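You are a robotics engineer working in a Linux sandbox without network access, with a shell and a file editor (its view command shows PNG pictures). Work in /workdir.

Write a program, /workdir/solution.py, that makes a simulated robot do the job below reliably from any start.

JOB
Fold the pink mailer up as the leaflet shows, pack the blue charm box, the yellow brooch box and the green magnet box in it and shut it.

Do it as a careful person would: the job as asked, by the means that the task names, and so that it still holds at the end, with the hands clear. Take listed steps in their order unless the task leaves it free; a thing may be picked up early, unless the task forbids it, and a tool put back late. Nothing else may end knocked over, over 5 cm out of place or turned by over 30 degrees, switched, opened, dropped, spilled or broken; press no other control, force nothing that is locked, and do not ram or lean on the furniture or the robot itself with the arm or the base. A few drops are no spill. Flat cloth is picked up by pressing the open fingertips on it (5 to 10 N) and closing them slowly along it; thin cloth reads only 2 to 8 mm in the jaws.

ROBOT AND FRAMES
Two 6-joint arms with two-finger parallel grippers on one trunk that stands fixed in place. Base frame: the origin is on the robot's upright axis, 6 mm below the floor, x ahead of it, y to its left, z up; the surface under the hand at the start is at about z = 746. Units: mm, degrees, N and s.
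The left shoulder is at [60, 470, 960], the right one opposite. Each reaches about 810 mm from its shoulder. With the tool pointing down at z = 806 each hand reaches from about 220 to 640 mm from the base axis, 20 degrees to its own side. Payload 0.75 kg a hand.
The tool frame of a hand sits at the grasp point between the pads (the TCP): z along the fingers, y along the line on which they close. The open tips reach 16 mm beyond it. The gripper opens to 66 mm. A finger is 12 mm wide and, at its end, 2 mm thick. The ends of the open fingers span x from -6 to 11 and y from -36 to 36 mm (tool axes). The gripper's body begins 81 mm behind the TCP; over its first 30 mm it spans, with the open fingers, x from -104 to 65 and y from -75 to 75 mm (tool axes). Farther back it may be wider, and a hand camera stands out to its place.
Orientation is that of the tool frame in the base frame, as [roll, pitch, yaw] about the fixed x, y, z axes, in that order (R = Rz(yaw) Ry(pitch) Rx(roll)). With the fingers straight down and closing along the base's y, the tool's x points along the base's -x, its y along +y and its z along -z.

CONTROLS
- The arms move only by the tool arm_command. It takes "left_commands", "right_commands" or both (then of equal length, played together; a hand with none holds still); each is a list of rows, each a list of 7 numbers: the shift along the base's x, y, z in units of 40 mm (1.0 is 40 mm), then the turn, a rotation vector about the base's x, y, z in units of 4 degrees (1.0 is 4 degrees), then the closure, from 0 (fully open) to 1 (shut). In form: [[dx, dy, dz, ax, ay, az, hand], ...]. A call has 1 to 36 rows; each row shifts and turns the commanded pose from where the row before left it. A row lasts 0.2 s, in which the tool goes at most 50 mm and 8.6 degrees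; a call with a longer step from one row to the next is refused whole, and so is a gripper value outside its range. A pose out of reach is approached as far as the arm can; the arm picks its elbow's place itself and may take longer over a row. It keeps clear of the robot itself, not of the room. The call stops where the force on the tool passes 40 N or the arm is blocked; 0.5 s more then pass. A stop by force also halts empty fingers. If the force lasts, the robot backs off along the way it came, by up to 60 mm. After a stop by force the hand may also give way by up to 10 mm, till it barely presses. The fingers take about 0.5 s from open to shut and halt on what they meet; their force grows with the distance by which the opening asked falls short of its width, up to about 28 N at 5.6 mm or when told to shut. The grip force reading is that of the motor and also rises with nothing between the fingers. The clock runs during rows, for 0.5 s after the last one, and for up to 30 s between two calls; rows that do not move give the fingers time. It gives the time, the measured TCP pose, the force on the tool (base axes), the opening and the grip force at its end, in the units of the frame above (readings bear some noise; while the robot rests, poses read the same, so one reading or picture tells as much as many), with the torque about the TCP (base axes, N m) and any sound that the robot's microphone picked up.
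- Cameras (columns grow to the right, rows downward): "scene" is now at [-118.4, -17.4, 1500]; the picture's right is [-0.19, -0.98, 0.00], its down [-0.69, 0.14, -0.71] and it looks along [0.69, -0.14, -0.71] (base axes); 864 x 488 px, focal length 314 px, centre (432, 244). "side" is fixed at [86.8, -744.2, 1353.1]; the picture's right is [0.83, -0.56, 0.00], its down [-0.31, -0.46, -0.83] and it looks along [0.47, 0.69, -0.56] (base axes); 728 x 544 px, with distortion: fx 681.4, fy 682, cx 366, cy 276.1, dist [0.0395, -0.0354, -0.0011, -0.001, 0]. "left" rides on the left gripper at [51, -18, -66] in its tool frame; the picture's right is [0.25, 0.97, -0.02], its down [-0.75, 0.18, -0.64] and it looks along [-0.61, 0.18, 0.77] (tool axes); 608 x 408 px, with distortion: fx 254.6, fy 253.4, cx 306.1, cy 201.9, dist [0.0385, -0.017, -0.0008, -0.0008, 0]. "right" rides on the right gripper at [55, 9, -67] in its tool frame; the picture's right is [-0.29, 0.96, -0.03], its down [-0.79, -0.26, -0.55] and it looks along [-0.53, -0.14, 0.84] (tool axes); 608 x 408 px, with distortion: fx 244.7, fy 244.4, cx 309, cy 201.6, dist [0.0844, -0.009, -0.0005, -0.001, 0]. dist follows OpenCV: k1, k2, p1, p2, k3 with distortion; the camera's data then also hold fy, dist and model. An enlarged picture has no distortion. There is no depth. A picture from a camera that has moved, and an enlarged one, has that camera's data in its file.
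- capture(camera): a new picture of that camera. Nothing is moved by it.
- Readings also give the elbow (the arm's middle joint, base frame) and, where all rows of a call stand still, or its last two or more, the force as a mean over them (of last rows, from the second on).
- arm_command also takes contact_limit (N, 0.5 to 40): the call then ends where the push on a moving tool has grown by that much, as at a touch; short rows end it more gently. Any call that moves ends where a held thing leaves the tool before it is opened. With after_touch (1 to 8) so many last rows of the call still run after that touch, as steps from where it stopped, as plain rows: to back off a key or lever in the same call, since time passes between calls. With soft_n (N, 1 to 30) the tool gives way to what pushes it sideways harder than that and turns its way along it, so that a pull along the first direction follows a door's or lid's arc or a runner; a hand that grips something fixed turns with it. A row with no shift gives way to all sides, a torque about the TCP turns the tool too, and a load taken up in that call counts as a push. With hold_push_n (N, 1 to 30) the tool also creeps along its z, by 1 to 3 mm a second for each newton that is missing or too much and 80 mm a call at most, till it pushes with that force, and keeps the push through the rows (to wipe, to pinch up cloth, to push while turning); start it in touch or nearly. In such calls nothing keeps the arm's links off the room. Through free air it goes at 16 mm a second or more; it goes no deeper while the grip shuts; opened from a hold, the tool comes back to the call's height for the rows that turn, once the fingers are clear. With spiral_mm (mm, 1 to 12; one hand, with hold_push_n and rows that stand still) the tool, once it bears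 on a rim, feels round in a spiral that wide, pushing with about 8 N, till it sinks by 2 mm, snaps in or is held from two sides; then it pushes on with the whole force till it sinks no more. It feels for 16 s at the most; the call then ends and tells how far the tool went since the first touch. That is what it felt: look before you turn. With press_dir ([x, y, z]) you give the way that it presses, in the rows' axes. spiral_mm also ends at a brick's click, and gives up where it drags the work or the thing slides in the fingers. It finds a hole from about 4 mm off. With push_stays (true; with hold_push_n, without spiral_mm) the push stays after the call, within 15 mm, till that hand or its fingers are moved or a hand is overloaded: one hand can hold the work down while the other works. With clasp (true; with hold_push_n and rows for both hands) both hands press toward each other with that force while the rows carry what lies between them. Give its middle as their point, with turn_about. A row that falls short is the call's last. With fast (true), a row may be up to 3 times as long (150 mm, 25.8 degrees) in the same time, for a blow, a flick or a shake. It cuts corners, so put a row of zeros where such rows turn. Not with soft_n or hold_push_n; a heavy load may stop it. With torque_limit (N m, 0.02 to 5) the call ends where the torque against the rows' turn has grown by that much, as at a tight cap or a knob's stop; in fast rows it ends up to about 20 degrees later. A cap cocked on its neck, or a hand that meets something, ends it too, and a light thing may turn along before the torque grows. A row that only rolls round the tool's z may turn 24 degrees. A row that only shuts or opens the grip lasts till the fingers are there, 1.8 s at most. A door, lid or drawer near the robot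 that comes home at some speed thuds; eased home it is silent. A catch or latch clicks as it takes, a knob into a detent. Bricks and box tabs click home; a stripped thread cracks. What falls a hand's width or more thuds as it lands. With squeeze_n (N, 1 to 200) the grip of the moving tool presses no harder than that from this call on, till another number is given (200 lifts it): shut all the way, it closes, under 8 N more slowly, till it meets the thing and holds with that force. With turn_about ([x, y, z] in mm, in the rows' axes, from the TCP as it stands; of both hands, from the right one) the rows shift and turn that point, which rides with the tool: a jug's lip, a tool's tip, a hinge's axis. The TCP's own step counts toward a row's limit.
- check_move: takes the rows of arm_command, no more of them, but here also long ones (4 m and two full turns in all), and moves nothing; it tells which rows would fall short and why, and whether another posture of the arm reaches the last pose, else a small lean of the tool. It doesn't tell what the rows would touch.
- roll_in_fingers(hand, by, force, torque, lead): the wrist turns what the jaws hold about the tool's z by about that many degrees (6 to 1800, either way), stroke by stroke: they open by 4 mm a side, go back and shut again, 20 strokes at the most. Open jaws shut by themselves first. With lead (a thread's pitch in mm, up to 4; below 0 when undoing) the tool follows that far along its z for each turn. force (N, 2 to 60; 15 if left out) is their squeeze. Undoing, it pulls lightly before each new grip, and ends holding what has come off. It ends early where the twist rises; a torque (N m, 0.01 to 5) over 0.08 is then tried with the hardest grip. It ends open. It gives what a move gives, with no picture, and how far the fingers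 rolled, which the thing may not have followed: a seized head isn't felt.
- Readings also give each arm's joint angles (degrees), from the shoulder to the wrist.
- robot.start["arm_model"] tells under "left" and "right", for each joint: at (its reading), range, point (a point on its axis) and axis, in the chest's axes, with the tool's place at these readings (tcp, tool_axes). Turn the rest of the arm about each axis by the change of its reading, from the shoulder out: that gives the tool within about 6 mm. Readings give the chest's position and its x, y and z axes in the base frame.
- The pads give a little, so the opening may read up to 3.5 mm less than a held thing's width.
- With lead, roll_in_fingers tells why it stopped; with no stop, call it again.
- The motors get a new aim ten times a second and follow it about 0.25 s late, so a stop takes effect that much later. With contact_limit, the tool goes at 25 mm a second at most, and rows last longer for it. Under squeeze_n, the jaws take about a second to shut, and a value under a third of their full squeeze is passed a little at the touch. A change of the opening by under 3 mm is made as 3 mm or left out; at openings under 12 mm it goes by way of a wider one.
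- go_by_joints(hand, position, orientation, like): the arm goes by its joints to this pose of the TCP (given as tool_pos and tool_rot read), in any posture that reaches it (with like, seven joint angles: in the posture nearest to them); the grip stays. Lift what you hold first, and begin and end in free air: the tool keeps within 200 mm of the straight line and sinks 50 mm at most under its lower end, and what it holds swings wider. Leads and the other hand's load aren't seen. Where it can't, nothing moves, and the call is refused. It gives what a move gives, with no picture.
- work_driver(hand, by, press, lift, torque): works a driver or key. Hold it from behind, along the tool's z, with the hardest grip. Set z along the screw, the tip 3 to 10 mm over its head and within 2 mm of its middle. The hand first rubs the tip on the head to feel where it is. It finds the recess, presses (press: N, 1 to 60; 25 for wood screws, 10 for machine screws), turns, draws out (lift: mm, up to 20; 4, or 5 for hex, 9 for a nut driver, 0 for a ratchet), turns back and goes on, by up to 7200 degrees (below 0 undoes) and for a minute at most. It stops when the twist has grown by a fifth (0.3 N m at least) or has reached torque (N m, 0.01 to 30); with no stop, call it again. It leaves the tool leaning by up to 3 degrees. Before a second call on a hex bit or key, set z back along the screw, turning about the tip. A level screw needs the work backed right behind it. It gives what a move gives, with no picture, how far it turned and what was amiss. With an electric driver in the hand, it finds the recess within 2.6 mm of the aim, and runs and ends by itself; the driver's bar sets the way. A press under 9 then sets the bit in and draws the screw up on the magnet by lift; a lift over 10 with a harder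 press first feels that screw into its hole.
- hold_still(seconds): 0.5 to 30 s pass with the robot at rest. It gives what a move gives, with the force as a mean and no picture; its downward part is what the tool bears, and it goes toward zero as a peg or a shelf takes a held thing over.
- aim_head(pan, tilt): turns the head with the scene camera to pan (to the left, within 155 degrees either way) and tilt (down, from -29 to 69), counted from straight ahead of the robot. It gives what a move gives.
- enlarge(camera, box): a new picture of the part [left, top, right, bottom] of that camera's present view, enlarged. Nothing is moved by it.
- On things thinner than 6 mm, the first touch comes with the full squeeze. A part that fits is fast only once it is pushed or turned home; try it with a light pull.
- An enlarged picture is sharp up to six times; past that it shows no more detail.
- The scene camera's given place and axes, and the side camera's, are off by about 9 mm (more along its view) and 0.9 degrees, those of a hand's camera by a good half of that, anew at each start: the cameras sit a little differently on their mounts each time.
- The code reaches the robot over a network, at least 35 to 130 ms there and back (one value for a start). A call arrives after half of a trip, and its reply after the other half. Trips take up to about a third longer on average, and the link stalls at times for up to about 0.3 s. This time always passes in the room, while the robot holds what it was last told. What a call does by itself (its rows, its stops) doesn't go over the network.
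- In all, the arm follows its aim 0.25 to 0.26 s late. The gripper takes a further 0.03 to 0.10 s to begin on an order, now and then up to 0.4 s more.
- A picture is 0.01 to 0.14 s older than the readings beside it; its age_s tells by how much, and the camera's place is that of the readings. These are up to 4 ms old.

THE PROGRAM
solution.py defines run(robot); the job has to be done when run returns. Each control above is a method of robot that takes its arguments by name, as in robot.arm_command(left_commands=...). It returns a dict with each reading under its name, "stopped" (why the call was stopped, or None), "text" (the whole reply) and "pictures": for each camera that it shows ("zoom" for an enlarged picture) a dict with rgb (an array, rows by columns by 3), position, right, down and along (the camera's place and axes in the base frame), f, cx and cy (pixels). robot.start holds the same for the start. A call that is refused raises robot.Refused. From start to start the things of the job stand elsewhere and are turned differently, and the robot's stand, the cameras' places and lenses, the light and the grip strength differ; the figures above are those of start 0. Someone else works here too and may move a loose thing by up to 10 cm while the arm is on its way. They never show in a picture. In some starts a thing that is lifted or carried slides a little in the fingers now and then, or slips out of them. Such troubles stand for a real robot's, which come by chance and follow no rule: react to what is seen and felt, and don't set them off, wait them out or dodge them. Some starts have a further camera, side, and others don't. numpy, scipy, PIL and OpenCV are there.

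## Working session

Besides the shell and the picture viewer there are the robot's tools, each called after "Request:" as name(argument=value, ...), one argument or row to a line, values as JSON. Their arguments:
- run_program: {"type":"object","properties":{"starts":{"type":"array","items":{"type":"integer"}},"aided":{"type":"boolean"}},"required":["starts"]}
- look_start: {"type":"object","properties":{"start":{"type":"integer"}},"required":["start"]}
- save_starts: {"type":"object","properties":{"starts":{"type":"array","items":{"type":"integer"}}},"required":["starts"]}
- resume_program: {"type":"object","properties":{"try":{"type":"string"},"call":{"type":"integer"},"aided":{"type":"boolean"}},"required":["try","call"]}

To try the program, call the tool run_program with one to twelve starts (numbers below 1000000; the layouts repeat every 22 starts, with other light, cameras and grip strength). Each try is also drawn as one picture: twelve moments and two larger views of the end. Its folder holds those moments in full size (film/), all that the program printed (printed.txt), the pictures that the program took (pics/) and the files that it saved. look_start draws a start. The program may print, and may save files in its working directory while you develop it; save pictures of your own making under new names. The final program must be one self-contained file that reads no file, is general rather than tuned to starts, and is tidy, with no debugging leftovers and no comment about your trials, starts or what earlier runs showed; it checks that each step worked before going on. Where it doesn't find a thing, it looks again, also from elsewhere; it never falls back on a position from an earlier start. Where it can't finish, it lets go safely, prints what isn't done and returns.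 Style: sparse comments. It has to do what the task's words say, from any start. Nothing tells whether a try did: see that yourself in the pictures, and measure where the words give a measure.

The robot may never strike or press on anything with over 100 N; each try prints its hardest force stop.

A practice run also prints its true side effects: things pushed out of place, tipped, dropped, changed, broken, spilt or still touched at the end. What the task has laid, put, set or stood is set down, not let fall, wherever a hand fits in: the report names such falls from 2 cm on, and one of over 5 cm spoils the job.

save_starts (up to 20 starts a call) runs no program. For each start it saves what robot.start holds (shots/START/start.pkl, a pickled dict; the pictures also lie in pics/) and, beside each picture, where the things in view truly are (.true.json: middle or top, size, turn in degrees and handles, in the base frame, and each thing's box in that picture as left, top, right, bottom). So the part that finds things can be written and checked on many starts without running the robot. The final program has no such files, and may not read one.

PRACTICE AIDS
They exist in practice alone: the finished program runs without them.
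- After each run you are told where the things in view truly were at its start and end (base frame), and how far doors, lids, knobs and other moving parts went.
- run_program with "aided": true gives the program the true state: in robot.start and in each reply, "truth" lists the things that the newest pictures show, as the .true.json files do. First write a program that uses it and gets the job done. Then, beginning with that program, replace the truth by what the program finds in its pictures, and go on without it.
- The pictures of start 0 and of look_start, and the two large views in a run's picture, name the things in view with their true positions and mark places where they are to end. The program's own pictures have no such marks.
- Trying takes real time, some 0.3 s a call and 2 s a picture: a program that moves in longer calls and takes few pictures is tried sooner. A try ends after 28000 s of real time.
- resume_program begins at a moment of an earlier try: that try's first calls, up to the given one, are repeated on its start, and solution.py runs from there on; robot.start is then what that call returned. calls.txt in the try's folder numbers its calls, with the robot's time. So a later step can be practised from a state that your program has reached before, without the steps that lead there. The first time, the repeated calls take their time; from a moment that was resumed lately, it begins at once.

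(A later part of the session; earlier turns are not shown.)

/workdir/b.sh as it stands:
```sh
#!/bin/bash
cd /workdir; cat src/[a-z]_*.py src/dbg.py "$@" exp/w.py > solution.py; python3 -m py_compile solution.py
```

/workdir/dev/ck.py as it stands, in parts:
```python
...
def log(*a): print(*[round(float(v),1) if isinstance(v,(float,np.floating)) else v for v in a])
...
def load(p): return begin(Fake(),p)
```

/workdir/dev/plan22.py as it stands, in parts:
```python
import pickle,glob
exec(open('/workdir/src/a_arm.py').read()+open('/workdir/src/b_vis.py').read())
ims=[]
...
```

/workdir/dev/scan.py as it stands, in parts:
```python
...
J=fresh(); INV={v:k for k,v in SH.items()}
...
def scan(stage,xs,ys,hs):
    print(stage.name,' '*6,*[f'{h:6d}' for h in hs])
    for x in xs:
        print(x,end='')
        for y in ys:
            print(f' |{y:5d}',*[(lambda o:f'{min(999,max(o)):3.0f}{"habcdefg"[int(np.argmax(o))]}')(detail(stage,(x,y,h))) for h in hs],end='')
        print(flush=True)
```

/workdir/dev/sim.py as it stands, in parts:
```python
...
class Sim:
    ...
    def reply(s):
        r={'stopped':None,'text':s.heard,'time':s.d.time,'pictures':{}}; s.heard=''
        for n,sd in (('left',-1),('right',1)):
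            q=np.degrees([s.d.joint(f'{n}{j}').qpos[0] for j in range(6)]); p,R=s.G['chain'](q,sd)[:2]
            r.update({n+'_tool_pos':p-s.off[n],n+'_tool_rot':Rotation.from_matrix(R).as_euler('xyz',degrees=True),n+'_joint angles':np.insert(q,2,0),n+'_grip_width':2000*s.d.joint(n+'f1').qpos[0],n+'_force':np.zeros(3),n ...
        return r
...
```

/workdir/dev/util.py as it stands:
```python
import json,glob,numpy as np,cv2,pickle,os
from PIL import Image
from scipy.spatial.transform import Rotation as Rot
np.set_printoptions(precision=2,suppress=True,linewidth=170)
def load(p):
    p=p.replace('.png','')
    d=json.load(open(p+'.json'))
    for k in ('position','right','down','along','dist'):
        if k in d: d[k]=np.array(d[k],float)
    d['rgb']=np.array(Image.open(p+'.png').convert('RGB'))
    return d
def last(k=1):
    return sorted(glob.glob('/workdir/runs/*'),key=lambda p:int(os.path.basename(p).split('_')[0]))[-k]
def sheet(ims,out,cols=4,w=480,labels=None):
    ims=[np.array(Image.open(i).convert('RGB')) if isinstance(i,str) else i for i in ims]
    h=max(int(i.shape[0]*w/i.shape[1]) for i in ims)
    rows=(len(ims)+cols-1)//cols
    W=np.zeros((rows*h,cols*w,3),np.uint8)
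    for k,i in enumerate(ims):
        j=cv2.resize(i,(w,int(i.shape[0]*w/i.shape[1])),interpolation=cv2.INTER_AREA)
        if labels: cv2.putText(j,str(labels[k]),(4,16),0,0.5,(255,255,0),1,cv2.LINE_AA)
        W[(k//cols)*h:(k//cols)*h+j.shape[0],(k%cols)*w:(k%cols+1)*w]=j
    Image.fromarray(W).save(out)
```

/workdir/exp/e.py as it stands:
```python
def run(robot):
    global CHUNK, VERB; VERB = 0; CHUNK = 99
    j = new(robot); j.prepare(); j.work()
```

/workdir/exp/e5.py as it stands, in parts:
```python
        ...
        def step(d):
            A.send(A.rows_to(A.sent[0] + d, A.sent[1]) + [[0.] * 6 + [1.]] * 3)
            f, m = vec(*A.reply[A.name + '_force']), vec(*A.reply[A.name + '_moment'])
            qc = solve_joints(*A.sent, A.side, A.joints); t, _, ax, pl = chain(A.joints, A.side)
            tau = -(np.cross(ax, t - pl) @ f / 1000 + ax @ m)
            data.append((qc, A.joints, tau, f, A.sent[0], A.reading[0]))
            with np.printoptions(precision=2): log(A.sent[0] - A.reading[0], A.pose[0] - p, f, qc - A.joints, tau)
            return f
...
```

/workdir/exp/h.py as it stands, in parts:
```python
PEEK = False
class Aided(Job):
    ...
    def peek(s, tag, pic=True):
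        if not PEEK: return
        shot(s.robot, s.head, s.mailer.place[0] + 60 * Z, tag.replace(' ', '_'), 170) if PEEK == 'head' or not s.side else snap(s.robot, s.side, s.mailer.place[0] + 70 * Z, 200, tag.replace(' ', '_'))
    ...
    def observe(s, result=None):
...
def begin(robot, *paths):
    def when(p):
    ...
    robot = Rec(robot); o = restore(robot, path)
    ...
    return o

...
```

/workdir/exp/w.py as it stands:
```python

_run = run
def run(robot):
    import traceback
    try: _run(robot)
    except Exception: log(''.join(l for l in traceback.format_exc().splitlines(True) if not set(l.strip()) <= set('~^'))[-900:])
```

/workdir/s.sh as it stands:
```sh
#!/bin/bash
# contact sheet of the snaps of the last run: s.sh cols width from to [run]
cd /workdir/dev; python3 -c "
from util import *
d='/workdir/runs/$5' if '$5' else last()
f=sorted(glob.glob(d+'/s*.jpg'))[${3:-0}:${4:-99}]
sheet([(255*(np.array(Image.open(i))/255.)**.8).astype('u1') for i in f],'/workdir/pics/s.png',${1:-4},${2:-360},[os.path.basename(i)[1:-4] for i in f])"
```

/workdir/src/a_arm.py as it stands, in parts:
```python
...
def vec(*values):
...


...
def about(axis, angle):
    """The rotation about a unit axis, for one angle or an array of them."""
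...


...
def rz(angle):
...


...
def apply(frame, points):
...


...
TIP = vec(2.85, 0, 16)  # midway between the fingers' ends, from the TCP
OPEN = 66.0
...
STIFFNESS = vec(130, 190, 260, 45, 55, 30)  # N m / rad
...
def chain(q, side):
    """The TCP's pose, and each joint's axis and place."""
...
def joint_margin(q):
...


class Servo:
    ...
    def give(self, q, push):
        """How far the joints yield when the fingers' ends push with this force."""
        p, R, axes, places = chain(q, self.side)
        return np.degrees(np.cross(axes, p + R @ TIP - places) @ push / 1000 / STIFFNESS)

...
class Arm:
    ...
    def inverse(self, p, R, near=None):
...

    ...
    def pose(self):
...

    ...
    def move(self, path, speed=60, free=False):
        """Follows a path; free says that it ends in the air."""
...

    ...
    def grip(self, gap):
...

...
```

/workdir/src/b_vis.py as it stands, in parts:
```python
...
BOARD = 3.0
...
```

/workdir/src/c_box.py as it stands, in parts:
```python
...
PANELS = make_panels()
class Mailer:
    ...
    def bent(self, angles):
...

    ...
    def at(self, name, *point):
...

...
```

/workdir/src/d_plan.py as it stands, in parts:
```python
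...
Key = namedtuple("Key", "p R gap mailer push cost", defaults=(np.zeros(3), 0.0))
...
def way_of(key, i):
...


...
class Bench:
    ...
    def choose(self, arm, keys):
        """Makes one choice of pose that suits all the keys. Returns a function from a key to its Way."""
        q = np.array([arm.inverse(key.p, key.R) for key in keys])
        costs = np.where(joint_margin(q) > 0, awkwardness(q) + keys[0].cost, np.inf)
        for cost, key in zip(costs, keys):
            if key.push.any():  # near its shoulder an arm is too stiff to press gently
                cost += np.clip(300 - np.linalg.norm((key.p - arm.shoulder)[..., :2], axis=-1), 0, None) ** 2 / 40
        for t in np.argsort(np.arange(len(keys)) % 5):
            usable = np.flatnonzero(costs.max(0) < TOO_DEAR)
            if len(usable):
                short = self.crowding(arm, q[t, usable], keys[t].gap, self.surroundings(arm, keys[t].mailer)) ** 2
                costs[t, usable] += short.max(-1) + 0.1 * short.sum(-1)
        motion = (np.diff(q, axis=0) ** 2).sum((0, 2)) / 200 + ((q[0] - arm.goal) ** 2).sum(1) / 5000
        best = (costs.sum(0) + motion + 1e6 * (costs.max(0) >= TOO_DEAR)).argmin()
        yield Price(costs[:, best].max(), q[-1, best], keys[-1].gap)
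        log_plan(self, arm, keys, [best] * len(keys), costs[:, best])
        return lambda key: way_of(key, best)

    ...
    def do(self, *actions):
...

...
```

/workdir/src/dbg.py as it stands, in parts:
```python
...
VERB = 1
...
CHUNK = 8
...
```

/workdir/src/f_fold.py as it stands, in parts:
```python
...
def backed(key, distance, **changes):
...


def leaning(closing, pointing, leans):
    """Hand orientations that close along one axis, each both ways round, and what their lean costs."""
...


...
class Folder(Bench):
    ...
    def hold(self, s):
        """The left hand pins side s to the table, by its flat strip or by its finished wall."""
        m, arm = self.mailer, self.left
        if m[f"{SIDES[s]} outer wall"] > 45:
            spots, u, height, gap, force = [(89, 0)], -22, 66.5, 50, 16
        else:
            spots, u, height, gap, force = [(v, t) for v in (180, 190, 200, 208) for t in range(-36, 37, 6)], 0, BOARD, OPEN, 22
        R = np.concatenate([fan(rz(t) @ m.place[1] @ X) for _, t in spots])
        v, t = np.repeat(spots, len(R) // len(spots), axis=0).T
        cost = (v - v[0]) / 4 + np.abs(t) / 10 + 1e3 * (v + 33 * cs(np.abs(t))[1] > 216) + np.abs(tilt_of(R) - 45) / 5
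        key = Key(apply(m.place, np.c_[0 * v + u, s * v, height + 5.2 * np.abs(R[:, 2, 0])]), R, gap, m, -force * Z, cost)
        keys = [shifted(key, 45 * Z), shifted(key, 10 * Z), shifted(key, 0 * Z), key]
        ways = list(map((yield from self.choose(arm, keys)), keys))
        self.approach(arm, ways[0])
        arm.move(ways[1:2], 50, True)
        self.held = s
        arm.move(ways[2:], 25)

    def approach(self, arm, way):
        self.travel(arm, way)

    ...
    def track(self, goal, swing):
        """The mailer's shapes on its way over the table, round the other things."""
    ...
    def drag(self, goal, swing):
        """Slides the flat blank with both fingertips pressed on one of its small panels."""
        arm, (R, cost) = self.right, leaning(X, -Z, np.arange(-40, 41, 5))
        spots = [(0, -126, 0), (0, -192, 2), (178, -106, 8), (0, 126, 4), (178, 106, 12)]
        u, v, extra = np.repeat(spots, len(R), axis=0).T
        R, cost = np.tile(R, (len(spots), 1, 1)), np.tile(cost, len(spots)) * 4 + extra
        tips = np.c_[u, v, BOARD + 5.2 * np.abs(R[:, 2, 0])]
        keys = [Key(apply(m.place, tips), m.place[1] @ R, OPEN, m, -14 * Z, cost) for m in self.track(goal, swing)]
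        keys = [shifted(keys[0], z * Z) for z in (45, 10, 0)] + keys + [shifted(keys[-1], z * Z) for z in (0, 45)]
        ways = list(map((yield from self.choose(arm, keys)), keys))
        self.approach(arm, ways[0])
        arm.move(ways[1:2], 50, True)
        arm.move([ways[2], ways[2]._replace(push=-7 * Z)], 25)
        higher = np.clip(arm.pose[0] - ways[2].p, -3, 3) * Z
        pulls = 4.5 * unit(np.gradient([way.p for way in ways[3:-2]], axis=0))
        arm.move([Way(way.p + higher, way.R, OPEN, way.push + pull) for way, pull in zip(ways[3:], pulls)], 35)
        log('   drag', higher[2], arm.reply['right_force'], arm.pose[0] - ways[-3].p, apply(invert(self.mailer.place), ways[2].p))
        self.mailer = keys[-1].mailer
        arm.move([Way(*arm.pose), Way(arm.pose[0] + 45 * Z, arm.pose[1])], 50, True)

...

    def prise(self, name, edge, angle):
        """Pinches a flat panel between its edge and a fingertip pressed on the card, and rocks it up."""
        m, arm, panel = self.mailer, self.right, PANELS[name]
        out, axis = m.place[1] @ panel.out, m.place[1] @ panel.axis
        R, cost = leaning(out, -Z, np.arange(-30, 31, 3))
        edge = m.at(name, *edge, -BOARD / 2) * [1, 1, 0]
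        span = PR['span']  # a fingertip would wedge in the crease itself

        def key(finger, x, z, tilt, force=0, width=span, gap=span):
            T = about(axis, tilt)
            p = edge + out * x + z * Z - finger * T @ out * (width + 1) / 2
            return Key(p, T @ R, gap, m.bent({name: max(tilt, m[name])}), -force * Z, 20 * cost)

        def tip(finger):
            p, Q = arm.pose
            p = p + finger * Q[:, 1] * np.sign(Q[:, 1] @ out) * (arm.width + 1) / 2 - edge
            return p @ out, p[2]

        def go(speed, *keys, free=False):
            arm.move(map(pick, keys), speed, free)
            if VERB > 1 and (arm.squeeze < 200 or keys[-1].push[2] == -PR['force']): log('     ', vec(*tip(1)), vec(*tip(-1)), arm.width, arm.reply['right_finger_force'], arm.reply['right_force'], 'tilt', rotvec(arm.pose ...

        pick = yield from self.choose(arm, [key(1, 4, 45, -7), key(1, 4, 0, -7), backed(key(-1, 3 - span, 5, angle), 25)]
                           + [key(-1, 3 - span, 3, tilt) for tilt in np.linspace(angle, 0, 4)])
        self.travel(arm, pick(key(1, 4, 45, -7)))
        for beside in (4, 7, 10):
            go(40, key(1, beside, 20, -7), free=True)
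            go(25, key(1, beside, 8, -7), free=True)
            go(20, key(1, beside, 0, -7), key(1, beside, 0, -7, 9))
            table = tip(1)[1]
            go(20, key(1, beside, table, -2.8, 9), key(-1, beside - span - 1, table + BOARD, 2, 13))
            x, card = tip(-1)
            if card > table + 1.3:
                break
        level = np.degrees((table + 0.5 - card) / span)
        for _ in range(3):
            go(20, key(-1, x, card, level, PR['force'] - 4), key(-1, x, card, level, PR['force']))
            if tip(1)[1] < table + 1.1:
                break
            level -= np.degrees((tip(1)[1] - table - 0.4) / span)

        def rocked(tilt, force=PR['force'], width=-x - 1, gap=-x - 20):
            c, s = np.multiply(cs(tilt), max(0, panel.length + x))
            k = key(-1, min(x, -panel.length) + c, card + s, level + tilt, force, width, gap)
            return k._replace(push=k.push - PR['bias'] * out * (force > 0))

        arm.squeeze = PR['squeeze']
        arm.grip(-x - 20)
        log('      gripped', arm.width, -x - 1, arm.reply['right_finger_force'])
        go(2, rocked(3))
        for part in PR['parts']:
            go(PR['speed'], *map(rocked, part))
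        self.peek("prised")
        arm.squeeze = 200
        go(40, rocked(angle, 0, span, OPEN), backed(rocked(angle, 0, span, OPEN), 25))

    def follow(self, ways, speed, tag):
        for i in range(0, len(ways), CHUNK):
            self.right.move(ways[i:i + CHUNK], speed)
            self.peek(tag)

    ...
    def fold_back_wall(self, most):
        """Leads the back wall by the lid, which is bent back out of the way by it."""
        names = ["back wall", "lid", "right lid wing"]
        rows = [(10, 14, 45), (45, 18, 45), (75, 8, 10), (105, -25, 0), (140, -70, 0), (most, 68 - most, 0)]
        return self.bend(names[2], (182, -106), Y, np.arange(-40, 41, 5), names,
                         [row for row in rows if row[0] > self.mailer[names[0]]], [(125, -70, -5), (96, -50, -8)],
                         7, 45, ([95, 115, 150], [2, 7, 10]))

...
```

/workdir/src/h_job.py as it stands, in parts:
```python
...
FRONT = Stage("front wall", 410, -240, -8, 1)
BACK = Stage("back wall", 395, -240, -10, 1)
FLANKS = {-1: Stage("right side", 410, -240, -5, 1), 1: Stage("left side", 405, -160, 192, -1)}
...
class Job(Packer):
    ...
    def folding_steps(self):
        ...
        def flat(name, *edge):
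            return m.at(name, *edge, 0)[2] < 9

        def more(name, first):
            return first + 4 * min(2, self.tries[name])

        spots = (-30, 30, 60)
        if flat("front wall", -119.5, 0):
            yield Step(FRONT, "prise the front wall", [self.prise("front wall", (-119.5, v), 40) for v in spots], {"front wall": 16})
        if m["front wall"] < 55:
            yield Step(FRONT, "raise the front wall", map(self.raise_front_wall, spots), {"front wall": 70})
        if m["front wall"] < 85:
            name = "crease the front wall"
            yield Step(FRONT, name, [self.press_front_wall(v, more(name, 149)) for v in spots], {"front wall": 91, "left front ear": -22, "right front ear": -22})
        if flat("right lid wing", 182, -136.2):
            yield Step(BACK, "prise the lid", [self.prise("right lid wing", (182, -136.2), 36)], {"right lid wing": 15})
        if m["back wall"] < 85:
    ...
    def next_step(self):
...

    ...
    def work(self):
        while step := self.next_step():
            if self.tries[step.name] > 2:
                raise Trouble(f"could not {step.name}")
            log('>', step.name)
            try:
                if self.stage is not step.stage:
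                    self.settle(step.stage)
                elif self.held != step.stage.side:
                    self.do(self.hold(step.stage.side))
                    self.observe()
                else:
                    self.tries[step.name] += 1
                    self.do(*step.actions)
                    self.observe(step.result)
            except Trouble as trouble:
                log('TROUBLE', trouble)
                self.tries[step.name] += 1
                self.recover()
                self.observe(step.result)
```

View /workdir/pics/s.png

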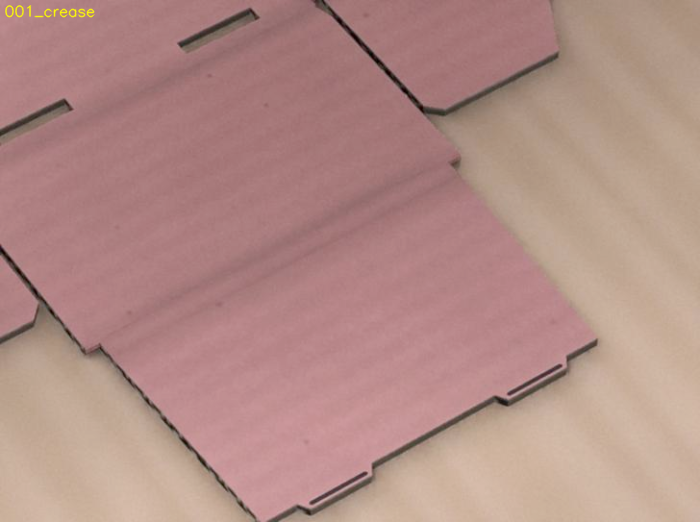

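```bash
cd /workdir && python3 - <<'E'
s=open('src/f_fold.py').read()
a=s.index("    def prise(self"); b=s.index("    def follow(self")
s=s[:a]+'''    def prise(self, name, edge, angle):
        """Pinches the flat card between an edge and a fingertip pressed on it, and rocks a panel up by that edge."""
        m, arm, panel = self.mailer, self.right, PANELS[name]
        out, axis = m.place[1] @ panel.out, m.place[1] @ panel.axis
        R, cost = leaning(out, -Z, np.arange(-30, 31, 3))
        edge = m.at(name, *edge, 0) * [1, 1, 0]

        def key(finger, x, z, tilt, force=0, width=OPEN, gap=OPEN):
            T = about(axis, tilt)
            p = edge + out * x + z * Z - finger * T @ out * (width + 1) / 2
            return Key(p, T @ R, gap, m.bent({name: max(tilt, m[name])}), -force * Z, 20 * cost)

        def tip(finger):
            p, Q = arm.pose
            p = p + finger * Q[:, 1] * np.sign(Q[:, 1] @ out) * (arm.width + 1) / 2 - edge
            return p @ out, p[2]

        def go(speed, *keys, free=False):
            arm.move(map(pick, keys), speed, free)
            if VERB > 1: log('     ', vec(*tip(1)), vec(*tip(-1)), arm.width, arm.reply['right_finger_force'], arm.reply['right_force'], 'wall', self.robot.T.get(name, {}).get('now'))

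        pick = yield from self.choose(arm, [key(1, 4, 45, -7), key(1, 4, 0, -7), backed(key(-1, -63, 5, angle), 25)]
                                      + [key(-1, -63, 3, tilt, 12) for tilt in np.linspace(angle, 0, 4)])
        self.approach(arm, pick(key(1, 4, 45, -7)))
        beside = 3.5
        for _ in range(3):
            go(40, key(1, beside, 20, -7), free=True)
            go(25, key(1, beside, 8, -7), free=True)
            go(20, key(1, beside, 0, -7), key(1, beside, 0, -7, 8))
            table = tip(1)[1]
            go(20, key(1, beside, table, -2.8, 8), key(-1, beside - OPEN - 1, table + BOARD, 2, 11))
            x, card = tip(-1)
            if card > table + 1.3:
                break
            beside += 3 if table > BOARD / 2 else -3
        level = np.degrees((table + 0.5 - card) / OPEN)
        for _ in range(3):
            go(20, key(-1, x, card, level, 8), key(-1, x, card, level, 12))
            if tip(1)[1] < table + 1.1:
                break
            level -= np.degrees((tip(1)[1] - table - 0.4) / OPEN)
        arm.squeeze = 10
        arm.grip(-x - 20)
        rocking = [key(-1, x, card, level + tilt, 12, -x - 2, arm.gap) for tilt in np.linspace(3, angle, 7)]
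        go(2, rocking[0])
        go(50, *rocking[1:])
        arm.squeeze = 200
        loose = key(-1, x, card, level + angle)
        go(40, loose, backed(loose, 25))

'''+s[b:]
open('src/f_fold.py','w').write(s)
s=open('src/h_job.py').read()
s=s.replace("""[self.prise("front wall", (-119.5, v), 40) for v in spots]""","""[self.prise("front wall", (-116.5, v), 40) for v in (-100, 100)]""")
open('src/h_job.py','w').write(s)
E
cp exp/e.py /tmp/e.py; ./b.sh exp/h.py exp/e.py; cat dev/ck.py; cat dev/scan.py; cat > dev/t.py <<'E'
import sys; sys.path.insert(0,'/workdir/dev')
from ck import *
import ck
j=load('056_start35/c132')
G=ck.G if hasattr(ck,'G') else globals()
def fric(q,side=1):
    p,R,ax,pl=chain(q,side); J=np.r_[np.cross(ax,p-pl).T/1000,ax.T]; tau=STIFFNESS*np.radians([.16,.8,.45,.12,.2,.2])
    return np.linalg.inv(J.T)[:3]*tau, pl[3]-pl[0]
def lp(b,arm,keys,picks,costs):
    qs=np.array([arm.inverse(*way_of(k,picks[0])[:2]) for k in keys])
    for k,q,dq,c in zip(keys,qs,np.gradient(qs,axis=0),costs):
        A,w=fric(q); print(int(k.mailer['back wall']),q.round(),'w',w.round(),'F',np.linalg.norm(A@np.sign(dq)).round(),np.linalg.norm(A,axis=0).round(),int(c))
j.choose.__func__.__globals__['log_plan']=lp
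a=j.next_step().actions[0]; next(a)
try: next(a)
except Exception as e: pass
E
./r.sh | head -26
```

```text
import re,glob,sys,time,pickle
for _f in sorted(glob.glob('/workdir/src/[a-z]_*.py'))+['/workdir/src/dbg.py','/workdir/exp/h.py']: exec(compile(open(_f).read(),_f,'exec'))
def log(*a): print(*[round(float(v),1) if isinstance(v,(float,np.floating)) else v for v in a])
class Fake:
    start={}; Refused=Exception
def load(p): return begin(Fake(),p)
exec(open('/workdir/dev/ck.py').read())
class Fake:
    start=pickle.load(open('/workdir/shots/0/start.pkl','rb'))
class Free:
    def room(s,p): return 999+0*p[...,0]
def fresh():
    J=Job(Fake()); J.clutter=Free()
    for a in (J.left,J.right): a.goal=a.inverse(vec(330,-480*a.side,250),DOWN)
    return J
J=fresh(); INV={v:k for k,v in SH.items()}
def mk(place,angles): return Mailer((vec(*place[:2],0),rz(place[2])),{INV[k]:v for k,v in angles.items()})
ST={FRONT:{},BACK:dict(F=91)}
ST[FLANKS[-1]]=dict(F=91,B=91,lid=-42,Rw=5,Lfe=-25,Lbe=-28,Rfe=-25,Rbe=-28)
ST[FLANKS[1]]=ST[FLANKS[-1]]|dict(Rfe=90,Rbe=90,Ro=90,Rt=80,Ri=100)
BOX=ST[LID]=ST[FLANKS[1]]|dict(Lfe=90,Lbe=90,Lo=90,Lt=80,Li=100)
ST[SHUTTING]=BOX|dict(Lw=90,Rw=90,tuck=70)
def detail(stage,place):
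    J=fresh(); J.mailer=mk(place,ST[stage]); c,J.left.goal,J.left.gap=next(J.hold(stage.side)); out=[c]
    while (s:=J.next_step()) and s.stage is stage:
        out.append(J.cheapest(s.actions)[1].cost); J.mailer=J.mailer.bent(s.result)
    return out
def scan(stage,xs,ys,hs):
    print(stage.name,' '*6,*[f'{h:6d}' for h in hs])
    for x in xs:
        print(x,end='')
        for y in ys:
            print(f' |{y:5d}',*[(lambda o:f'{min(999,max(o)):3.0f}{"habcdefg"[int(np.argmax(o))]}')(detail(stage,(x,y,h))) for h in hs],end='')
        print(flush=True)
0 [-19.  32. 109.  59.  61. -30.] w [ 375. -132.  -12.] F 16.0 [1. 9. 9. 0. 0. 0.] 0
0 [-19.  36. 109.  61.  59. -33.] w [ 375. -132.  -37.] F 16.0 [1. 9. 9. 0. 0. 0.] 0
0 [-19.  37. 109.  62.  58. -35.] w [ 375. -132.  -47.] F 16.0 [1. 9. 9. 0. 0. 0.] 0
0 [-16.  38. 106.  63.  57. -32.] w [ 391. -109.  -47.] F 7.0 [1. 9. 9. 0. 0. 0.] 0
0 [-14.  36. 106.  63.  58. -28.] w [400. -97. -31.] F 8.0 [1. 9. 9. 0. 0. 0.] 0
0 [-15.  38. 106.  63.  57. -31.] w [ 393. -107.  -44.] F 8.0 [1. 9. 9. 0. 0. 0.] 0
0 [-15.  38. 106.  63.  57. -31.] w [ 393. -107.  -44.] F 17.0 [1. 9. 9. 0. 0. 0.] 0
5 [-14.  30. 115.  69.  48. -43.] w [363. -87. -18.] F 16.0 [1. 9. 9. 0. 0. 0.] 0
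10 [-11.  23. 124.  80.  39. -58.] w [330. -65.   1.] F 16.0 [1. 9. 8. 0. 0. 1.] 0
21 [ -7.  15. 134.  99.  32. -80.] w [289. -37.  18.] F 15.0 [ 1. 10.  8.  1.  0.  1.] 0
33 [  -2.    9.  143.  129.   29. -113.] w [246.  -8.  24.] F 16.0 [ 1. 12.  7.  1.  1.  1.] 0
45 [   6.    5.  152.  162.   35. -147.] w [204.  21.  18.] F 15.0 [ 2. 14.  7.  1.  1.  0.] 2
55 [  -2.    9.  154.  146.   51. -149.] w [191.  -6.   1.] F 15.0 [ 2. 14.  7.  1.  1.  0.] 4
65 [  -9.   13.  154.  131.   62. -155.] w [190. -31. -14.] F 18.0 [ 2. 14.  7.  1.  1.  0.] 4
75 [ -15.   17.  151.  117.   69. -161.] w [198. -53. -23.] F 18.0 [ 2. 14.  7.  0.  0.  1.] 1
85 [ -16.   17.  151.  112.   70. -159.] w [201. -57. -22.] F 17.0 [ 2. 13.  7.  0.  0.  1.] 1
95 [ -16.   17.  150.  108.   71. -157.] w [204. -60. -24.] F 17.0 [ 2. 13.  7.  0.  0.  1.] 1
105 [ -17.   19.  149.  104.   73. -157.] w [208. -63. -29.] F 17.0 [ 2. 13.  7.  0.  0.  1.] 0
113 [ -17.   20.  150.  104.   73. -156.] w [204. -61. -33.] F 13.0 [ 2. 13.  7.  0.  0.  1.] 0
122 [ -16.   21.  150.  104.   74. -155.] w [202. -59. -39.] F 13.0 [ 2. 13.  7.  0.  0.  1.] 1
131 [ -16.   23.  150.  105.   75. -155.] w [200. -58. -46.] F 13.0 [ 2. 13.  7.  0.  0.  1.] 1
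140 [ -16.   26.  150.  105.   75. -154.] w [198. -57. -54.] F 14.0 [ 2. 13.  7.  0.  0.  1.] 1
147 [ -16.   27.  150.  105.   76. -155.] w [196. -55. -61.] F 18.0 [ 2. 13.  7.  0.  0.  1.] 1
154 [ -16.   30.  150.  106.   77. -156.] w [194. -54. -69.] F 17.0 [ 2. 13.  7.  0.  0.  1.] 1
154 [ -16.   30.  150.  106.   77. -156.] w [194. -54. -69.] F 13.0 [ 2. 13.  7.  0.  0.  1.] 1
144 [ -17.   29.  147.  101.   77. -148.] w [211. -65. -66.] F 16.0 [ 2. 12.  7.  0.  0.  1.] 0
```

```bash
cd /workdir && cat > exp/e1.py <<'E'
def run(robot):
    global CHUNK, VERB, PEEK; VERB = 1; CHUNK = 2; PEEK = True
    j = begin(robot, '056_start35/c132'); a = j.right; old = a.send
    def send(c):
        try: old(c)
        finally: log('      q', a.joints, 'err', a.joints - a.goal, a.reply['right_moment'], j.left.reply['left_force'])
    a.send = send
    try: j.do(*j.next_step().actions)
    except Trouble as t: log(a.reply['text'][:600]); j.peek('stop')
E
./b.sh exp/h.py exp/e1.py
```

```text
(no output)
```

Request:
resume_program(
  try="056_start35",
  call=132,
  aided=true,
)

```text
start 35: the program ran to its end; ended at 343 s after 22 calls; force stops 1, the hardest at 40 N; side effects: order tray was pushed out of place; mailer right dust is still touched; mailer left inner is still touched; picture: runs/062_start35/film.png
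truly, at the start (base frame, mm): pink mailer middle [353.0, -433.0, 751.0], turned -53.0 degrees; blue charm box middle [414.0, 86.0, 762.0], turned 133.0 degrees; pink mailer inside top [356.0, -430.0, 752.0], turned -53.0 degrees; yellow brooch box middle [371.0, 16.0, 762.0], turned 30.0 degrees; green magnet box middle [333.0, -46.0, 762.0], turned -44.0 degrees; white order tray middle [360.0, 26.0, 756.0], turned -29.0 degrees; apple doll arm middle [547.0, 88.0, 770.0], turned -104.0 degrees; red hat flower middle [609.0, 21.0, 767.0], turned -104.0 degrees; pink mailer left lid wing middle [429.0, -243.0, 751.0], turned to 0.0 degrees (shut 90.0, open 0.0); pink doll bodice middle [577.0, 159.0, 774.0], turned -104.0 degrees; pink mailer left front ear middle [215.0, -394.0, 751.0], turned to -0.0 degrees (shut 90.0, open 0.0); pink mailer left outer wall middle [278.0, -333.0, 751.0], turned to -0.0 degrees (shut 90.0, open 0.0); pink mailer left back ear middle [353.0, -289.0, 751.0], turned to 0.0 degrees (shut 90.0, open 0.0); yellow doll collar middle [628.0, 82.0, 765.0], turned -104.0 degrees; pink mailer left wall top middle [256.0, -305.0, 751.0], turned to 0.0 degrees (shut 90.0, open 0.0); pink mailer front wall middle [283.0, -486.0, 751.0], turned to 0.0 degrees (shut 90.0, open 0.0)
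truly, at the end (base frame, mm): pink mailer middle [366.0, -218.0, 752.0], turned -131.0 degrees; blue charm box middle [434.0, 177.0, 762.0], turned 156.0 degrees; pink mailer inside top [369.0, -220.0, 754.0], turned -131.0 degrees; yellow brooch box middle [421.0, 96.0, 762.0], turned 52.0 degrees; green magnet box middle [410.0, 24.0, 762.0], turned -22.0 degrees; pink mailer right lid wing middle [369.0, -357.0, 866.0], turned to -4.2 degrees (shut 90.0, open 0.0); pink mailer left inner wall middle [493.0, -70.0, 751.0], turned to 0.4 degrees (shut 90.0, open 0.0); pink mailer left wall top middle [470.0, -96.0, 751.0], turned to 0.2 degrees (shut 90.0, open 0.0); pink mailer left outer wall middle [448.0, -123.0, 751.0], turned to -0.0 degrees (shut 90.0, open 0.0); pink mailer right back ear middle [342.0, -348.0, 782.0], turned to 0.2 degrees (shut 90.0, open 0.0); pink mailer left front ear middle [393.0, -90.0, 781.0], turned to -13.3 degrees (shut 90.0, open 0.0); pink mailer left back ear middle [491.0, -173.0, 780.0], turned to 1.4 degrees (shut 90.0, open 0.0); pink mailer lid middle [436.0, -276.0, 865.0], turned to 4.7 degrees (shut 90.0, open 0.0); pink mailer tuck flap middle [452.0, -289.0, 945.0], turned to 0.7 degrees (shut 90.0, open 0.0); red hat flower middle [609.0, 21.0, 767.0], turned -104.0 degrees; pink mailer back wall middle [417.0, -261.0, 782.0], turned to 70.9 degrees (shut 90.0, open 0.0)
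truly, parts that move: pink mailer left lid wing turns from 90 (shut) to 0 (open) degrees: 0 at the start, 0 to 0.8 on the way, 0.8 at the end; pink mailer left front ear turns from 90 (shut) to 0 (open) degrees: -0 at the start, -29.2 to -0 on the way, -13.3 at the end; pink mailer left outer wall turns from 90 (shut) to 0 (open) degrees: -0 at the start, -3 to 1.8 on the way, -0 at the end; pink mailer left back ear turns from 90 (shut) to 0 (open) degrees: 0 at the start, 0 to 1.4 on the way, 1.4 at the end; pink mailer left wall top turns from 90 (shut) to 0 (open) degrees: 0 at the start, -0.5 to 1.5 on the way, 0.2 at the end; pink mailer front wall turns from 90 (shut) to 0 (open) degrees: 0 at the start, 0 to 148.8 on the way, 88.6 at the end; pink mailer left inner wall turns from 90 (shut) to 0 (open) degrees: 0 at the start, 0 to 2.6 on the way, 0.4 at the end; pink mailer back wall turns from 90 (shut) to 0 (open) degrees: -0 at the start, -0.3 to 79.1 on the way, 70.9 at the end
```

```bash
cd /workdir && cat $(ls -d runs/* | tail -1)/log.txt | cut -c1-200; ./s.sh 3 420 0 9
```

```text
   plan r 47@-104 47@-104 50@-152 65@-151 75@-125 76@-119 79@-113 85@-108
      q [-19.6  31.9 109.3  59.2  61.1 -30. ] err [-0.2 -0.2  0.1  0.   0.1 -0. ] [0.12, 0.04, 0.21] [16.7, -14.0, 30.5]
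      q [-19.6  35.9 108.5  60.3  59.3 -32.8] err [-0.2 -0.  -0.3 -0.6  0.1  0.5] [0.17, 0.12, 0.19] [16.7, -14.0, 30.5]
      q [-14.5  38.  106.3  64.2  57.2 -31.6] err [ 0.8  0.  -0.   1.  -0.1 -0.1] [0.04, -0.12, -0.24] [16.7, -14.0, 30.5]
      q [-14.6  38.1 106.3  64.2  57.2 -31.5] err [ 0.8  0.1 -0.1  1.  -0.1 -0. ] [0.06, -0.11, -0.2] [16.7, -14.0, 30.5]
323s met (398,-237) y-34 Lfe=-13 Rfe=-15 Rw=40 t 3 w 2.0 [4 5 3]
      q [-12.9  30.8 115.1  69.7  48.2 -42.3] err [ 0.6  0.6 -0.1  0.4  0.1  0.4] [0.48, 0.07, 0.06] [16.7, -14.0, 30.5]
325s there (395,-236) y-35 B=4 lid=6 Lfe=-13 Lo=2 Rfe=-15 Rw=41 t 2 w 2.0 [ 9  1 -7]
      q [ -6.7  15.5 133.5  98.6  31.6 -79.4] err [ 0.5  0.5 -0.2 -0.2 -0.2  1. ] [0.49, 0.02, 0.23] [16.7, -14.0, 30.5]
328s there (393,-235) y-35 B=20 lid=15 Lfe=-13 Rfe=-15 Rw=42 t 2 w 2.0 [10  1 -6]
      q [   6.     5.8  151.3  161.3   35.1 -145.8] err [ 0.1  0.7 -0.3 -0.5 -0.2  1.3] [0.18, 0.35, 0.03] [16.7, -14.0, 30.5]
332s there (392,-235) y-36 B=44 lid=16 Lfe=-13 Lo=-2 Rfe=-15 Rw=42 t 0 w 2.0 [ 9  1 -7]
      q [  -8.9   13.3  154.2  131.1   62.2 -153.8] err [ 0.5  0.2  0.1  0.1 -0.2  1.4] [0.27, 0.15, -0.25] [16.7, -14.0, 30.5]
334s there (386,-233) y-37 B=57 lid=15 Lfe=-13 Lo=-2 Li=2 Rfe=-15 Rw=18 t 1 w 2.0 [-2  5  6]
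      q [ -15.4   17.2  150.5  112.5   69.8 -158.4] err [ 0.4  0.6 -0.2  0.5 -0.3  0.2] [0.24, -0.17, -0.27] [16.7, -14.0, 30.5]
336s there (385,-232) y-37 B=68 lid=12 Lfe=-13 Lo=-3 Li=2 Rfe=-15 Rw=4 t 0 w 1.8 [-1  5  2]
      q [ -17.1   19.1  148.9  105.5   72.3 -157.4] err [-0.2  0.2 -0.1  1.4 -0.6 -0.8] [-0.4, 0.06, -0.29] [16.7, -14.0, 30.5]
338s there (382,-230) y-38 B=75 lid=6 Lfe=-13 Rfe=-15 Rw=-2 t 0 w 2.0 [-2  0  9]
      q [ -17.1   20.   149.3  106.1   73.9 -156.2] err [-0.8 -1.2 -0.7  1.6 -0.2 -1.2] [-0.3, -0.24, -0.05] [16.7, -14.0, 30.5]
340s there (382,-230) y-38 B=79 Lfe=-13 Rfe=-15 Rw=-2 t 0 w 2.0 [10 -6 26]
   ! 20 ['stopped in row 4 (right hand): the force on the tool passed its limit at 40 N (the readings are from after the stop); the comman
   stop [1.5, -0.3, 0.2] [0.2, -2.3, -3.4]
   ! 21 ['left hand out of reach, approached as far as the arm can: row 7 (row 7: joint 2 at its end (1 is at the shoulder); short by 8.0 
      q [ -17.3   21.2  149.4  106.6   75.  -155.4] err [0. 0. 0. 0. 0. 0.] [0.11, 0.05, 0.0] [14.9, -12.2, 25.7]
time: 340.9
left_tool_pos: [496.7, -55.8, 779.1]
left_tool_rot: [-172.7, 50.5, 100.5]
left_force: [1.5, -0.3, 0.2]
left_moment: [-0.04, 0.05, -0.04]
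left_grip_width: 66.0
left_finger_force: 0.0
left_joint angles: [40.6, 65.6, 0.0, 49.0, 58.1, 43.0, -79.0]
left_elbow: [286.0, 276.1, 1030.1]
right_tool_pos: [378.6, -375.7, 880.2]
right_tool_rot: [128.9, 70.5, -178.8]
right_force: [0.2, -2.3, -3.4]
right_moment: [0.11, 0.05, 0.0]
right_grip_width: 1.8
right_finger_force: 32.9
right_joint angles: [-17.3, 21.3, 0.0, 149.4, 106.6, 75.0, -155.5]
right_elbow: [217.0, -519.0, 1218.1]
right joints allow
343s stop (375,-223) y-41 B=71 lid=5 Lfe=-13 Rfe=-15 Rw=-4 t 1 w 1.8 [ 0 -2 -3]
```

View /workdir/pics/s.png

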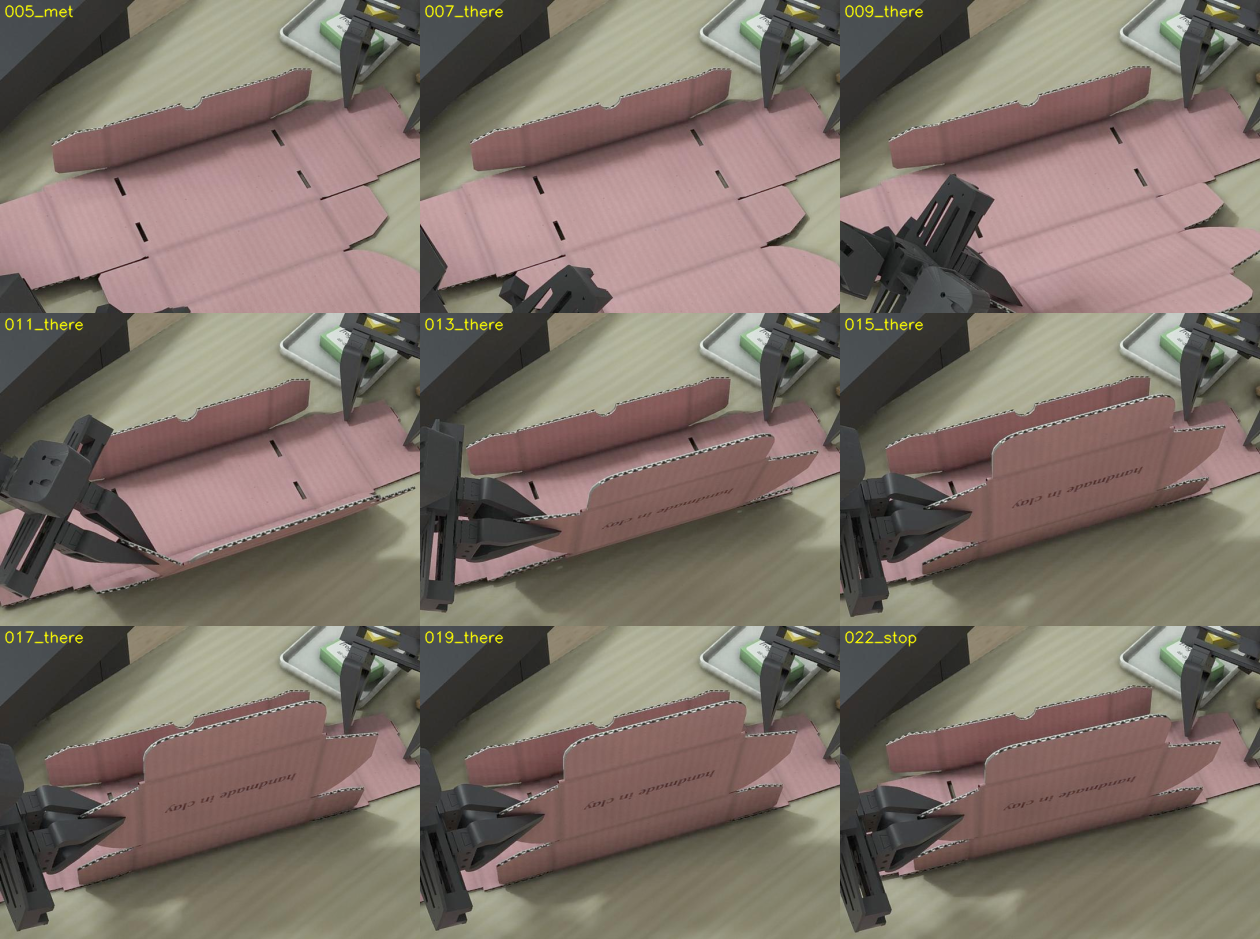

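```bash
cd /workdir && python3 - <<'E'
def sub(f,*pairs):
    s=open(f).read()
    for a,b in zip(pairs[::2],pairs[1::2]):
        assert s.count(a)==1,(f,a,s.count(a)); s=s.replace(a,b)
    open(f,'w').write(s)
open('dev/ed.py','w').write('''def sub(f,*pairs):
    f='/workdir/'+f; s=open(f).read()
    for a,b in zip(pairs[::2],pairs[1::2]):
        assert s.count(a)==1,(f,a,s.count(a)); s=s.replace(a,b)
    open(f,'w').write(s)
def cut(f,a,b,new):
    f='/workdir/'+f; s=open(f).read(); i=s.index(a); k=s.index(b,i) if b else len(s); open(f,'w').write(s[:i]+new+s[k:])
''')
sub('src/a_arm.py',"np.cross(axes, p + R @ TIP - places) @ push","np.cross(axes, (p + R @ TIP)[..., None, :] - places) @ push")
sub('src/d_plan.py',"""        for cost, key in zip(costs, keys):
            if key.push.any():  # near its shoulder an arm is too stiff to press gently
                cost += np.clip(300 - np.linalg.norm((key.p - arm.shoulder)[..., :2], axis=-1), 0, None) ** 2 / 40
""","""        for cost, key, joints in zip(costs, keys, q):
            if key.push.any():  # near its shoulder an arm is too stiff to press gently
                cost += np.clip(300 - np.linalg.norm((key.p - arm.shoulder)[..., :2], axis=-1), 0, None) ** 2 / 40
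                cost += 20 * np.clip(2 - joint_margin(joints + arm.servo.give(joints, key.push)), 0, None) ** 2
""")
sub('src/f_fold.py',"(45, 18, 45), (75, 8, 10), (105, -25, 0), (140, -70, 0)","(45, 16, 45), (80, 12, 10), (102, 6, 0), (112, -20, 0), (140, -70, 0)",
"([95, 115, 150], [2, 7, 10])","([85, 102, 150], [2, 8, 10])",
"""        arm.move(ways[2:], 25)

""","""        arm.move(ways[2:], 25)
        n = np.cross(arm.pose[1][:, 1], Z); log('   hold', np.degrees(arm.pose[1][2, 1]), (vec(*arm.reply['left_moment']) - np.cross(arm.pose[1] @ TIP / 1000, arm.reply['left_force'])) @ n, np.int_(arm.reply['left_force']), arm.pose[0] - ways[3].p)

""",
"""        keys = [Key(apply(m.place, tips), m.place[1] @ R, OPEN, m, -14 * Z, cost) for m in self.track(goal, swing)]
""","""        shapes = self.track(goal, swing)
        leads = rz(np.linspace(0, np.clip(swing / 2, -20, 20), len(shapes)))  # the card turns less than the hand
        keys = [Key(apply(m.place, tips), lead @ m.place[1] @ R, OPEN, m, -14 * Z, cost) for m, lead in zip(shapes, leads)]
""",
"log('   drag', higher[2], arm.reply['right_force'],","log('   drag', np.degrees(arm.pose[1][2, 1]), arm.reply['right_force'],")
sub('src/h_job.py',"""                    self.tries[step.name] += 1
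                    self.do(*step.actions)
                    self.observe(step.result)
""","""                    self.do(*step.actions)
                    self.observe(step.result)
                    self.tries[step.name] += 1
""")
E
cat > dev/t.py <<'E'
exec(open('/workdir/dev/scan.py').read())
scan(BACK,[360,395,430],[-180,-240,-300],[-30,-15,0,15])
E
./r.sh; ./b.sh exp/h.py exp/e.py
```

```text
back wall           -30    -15      0     15
360 | -180 135b   1b  18b  11b | -240 999b   2h  18b  16b | -300 999h   7h  18b 999b
395 | -180   7b   6a  21b 999b | -240 495h   4h  18b 999b | -300 999h  35h  60b 999b
430 | -180 122h  27a  31a 999b | -240 999h  18b  14a 999b | -300 999h 498h 999b 999b
```

```bash
cd /workdir && sed -i 's/Stage("back wall", 395, -240, -10, 1)/Stage("back wall", 390, -235, -12, 1)/' src/h_job.py && ./b.sh exp/h.py exp/e.py
```

```text
(no output)
```

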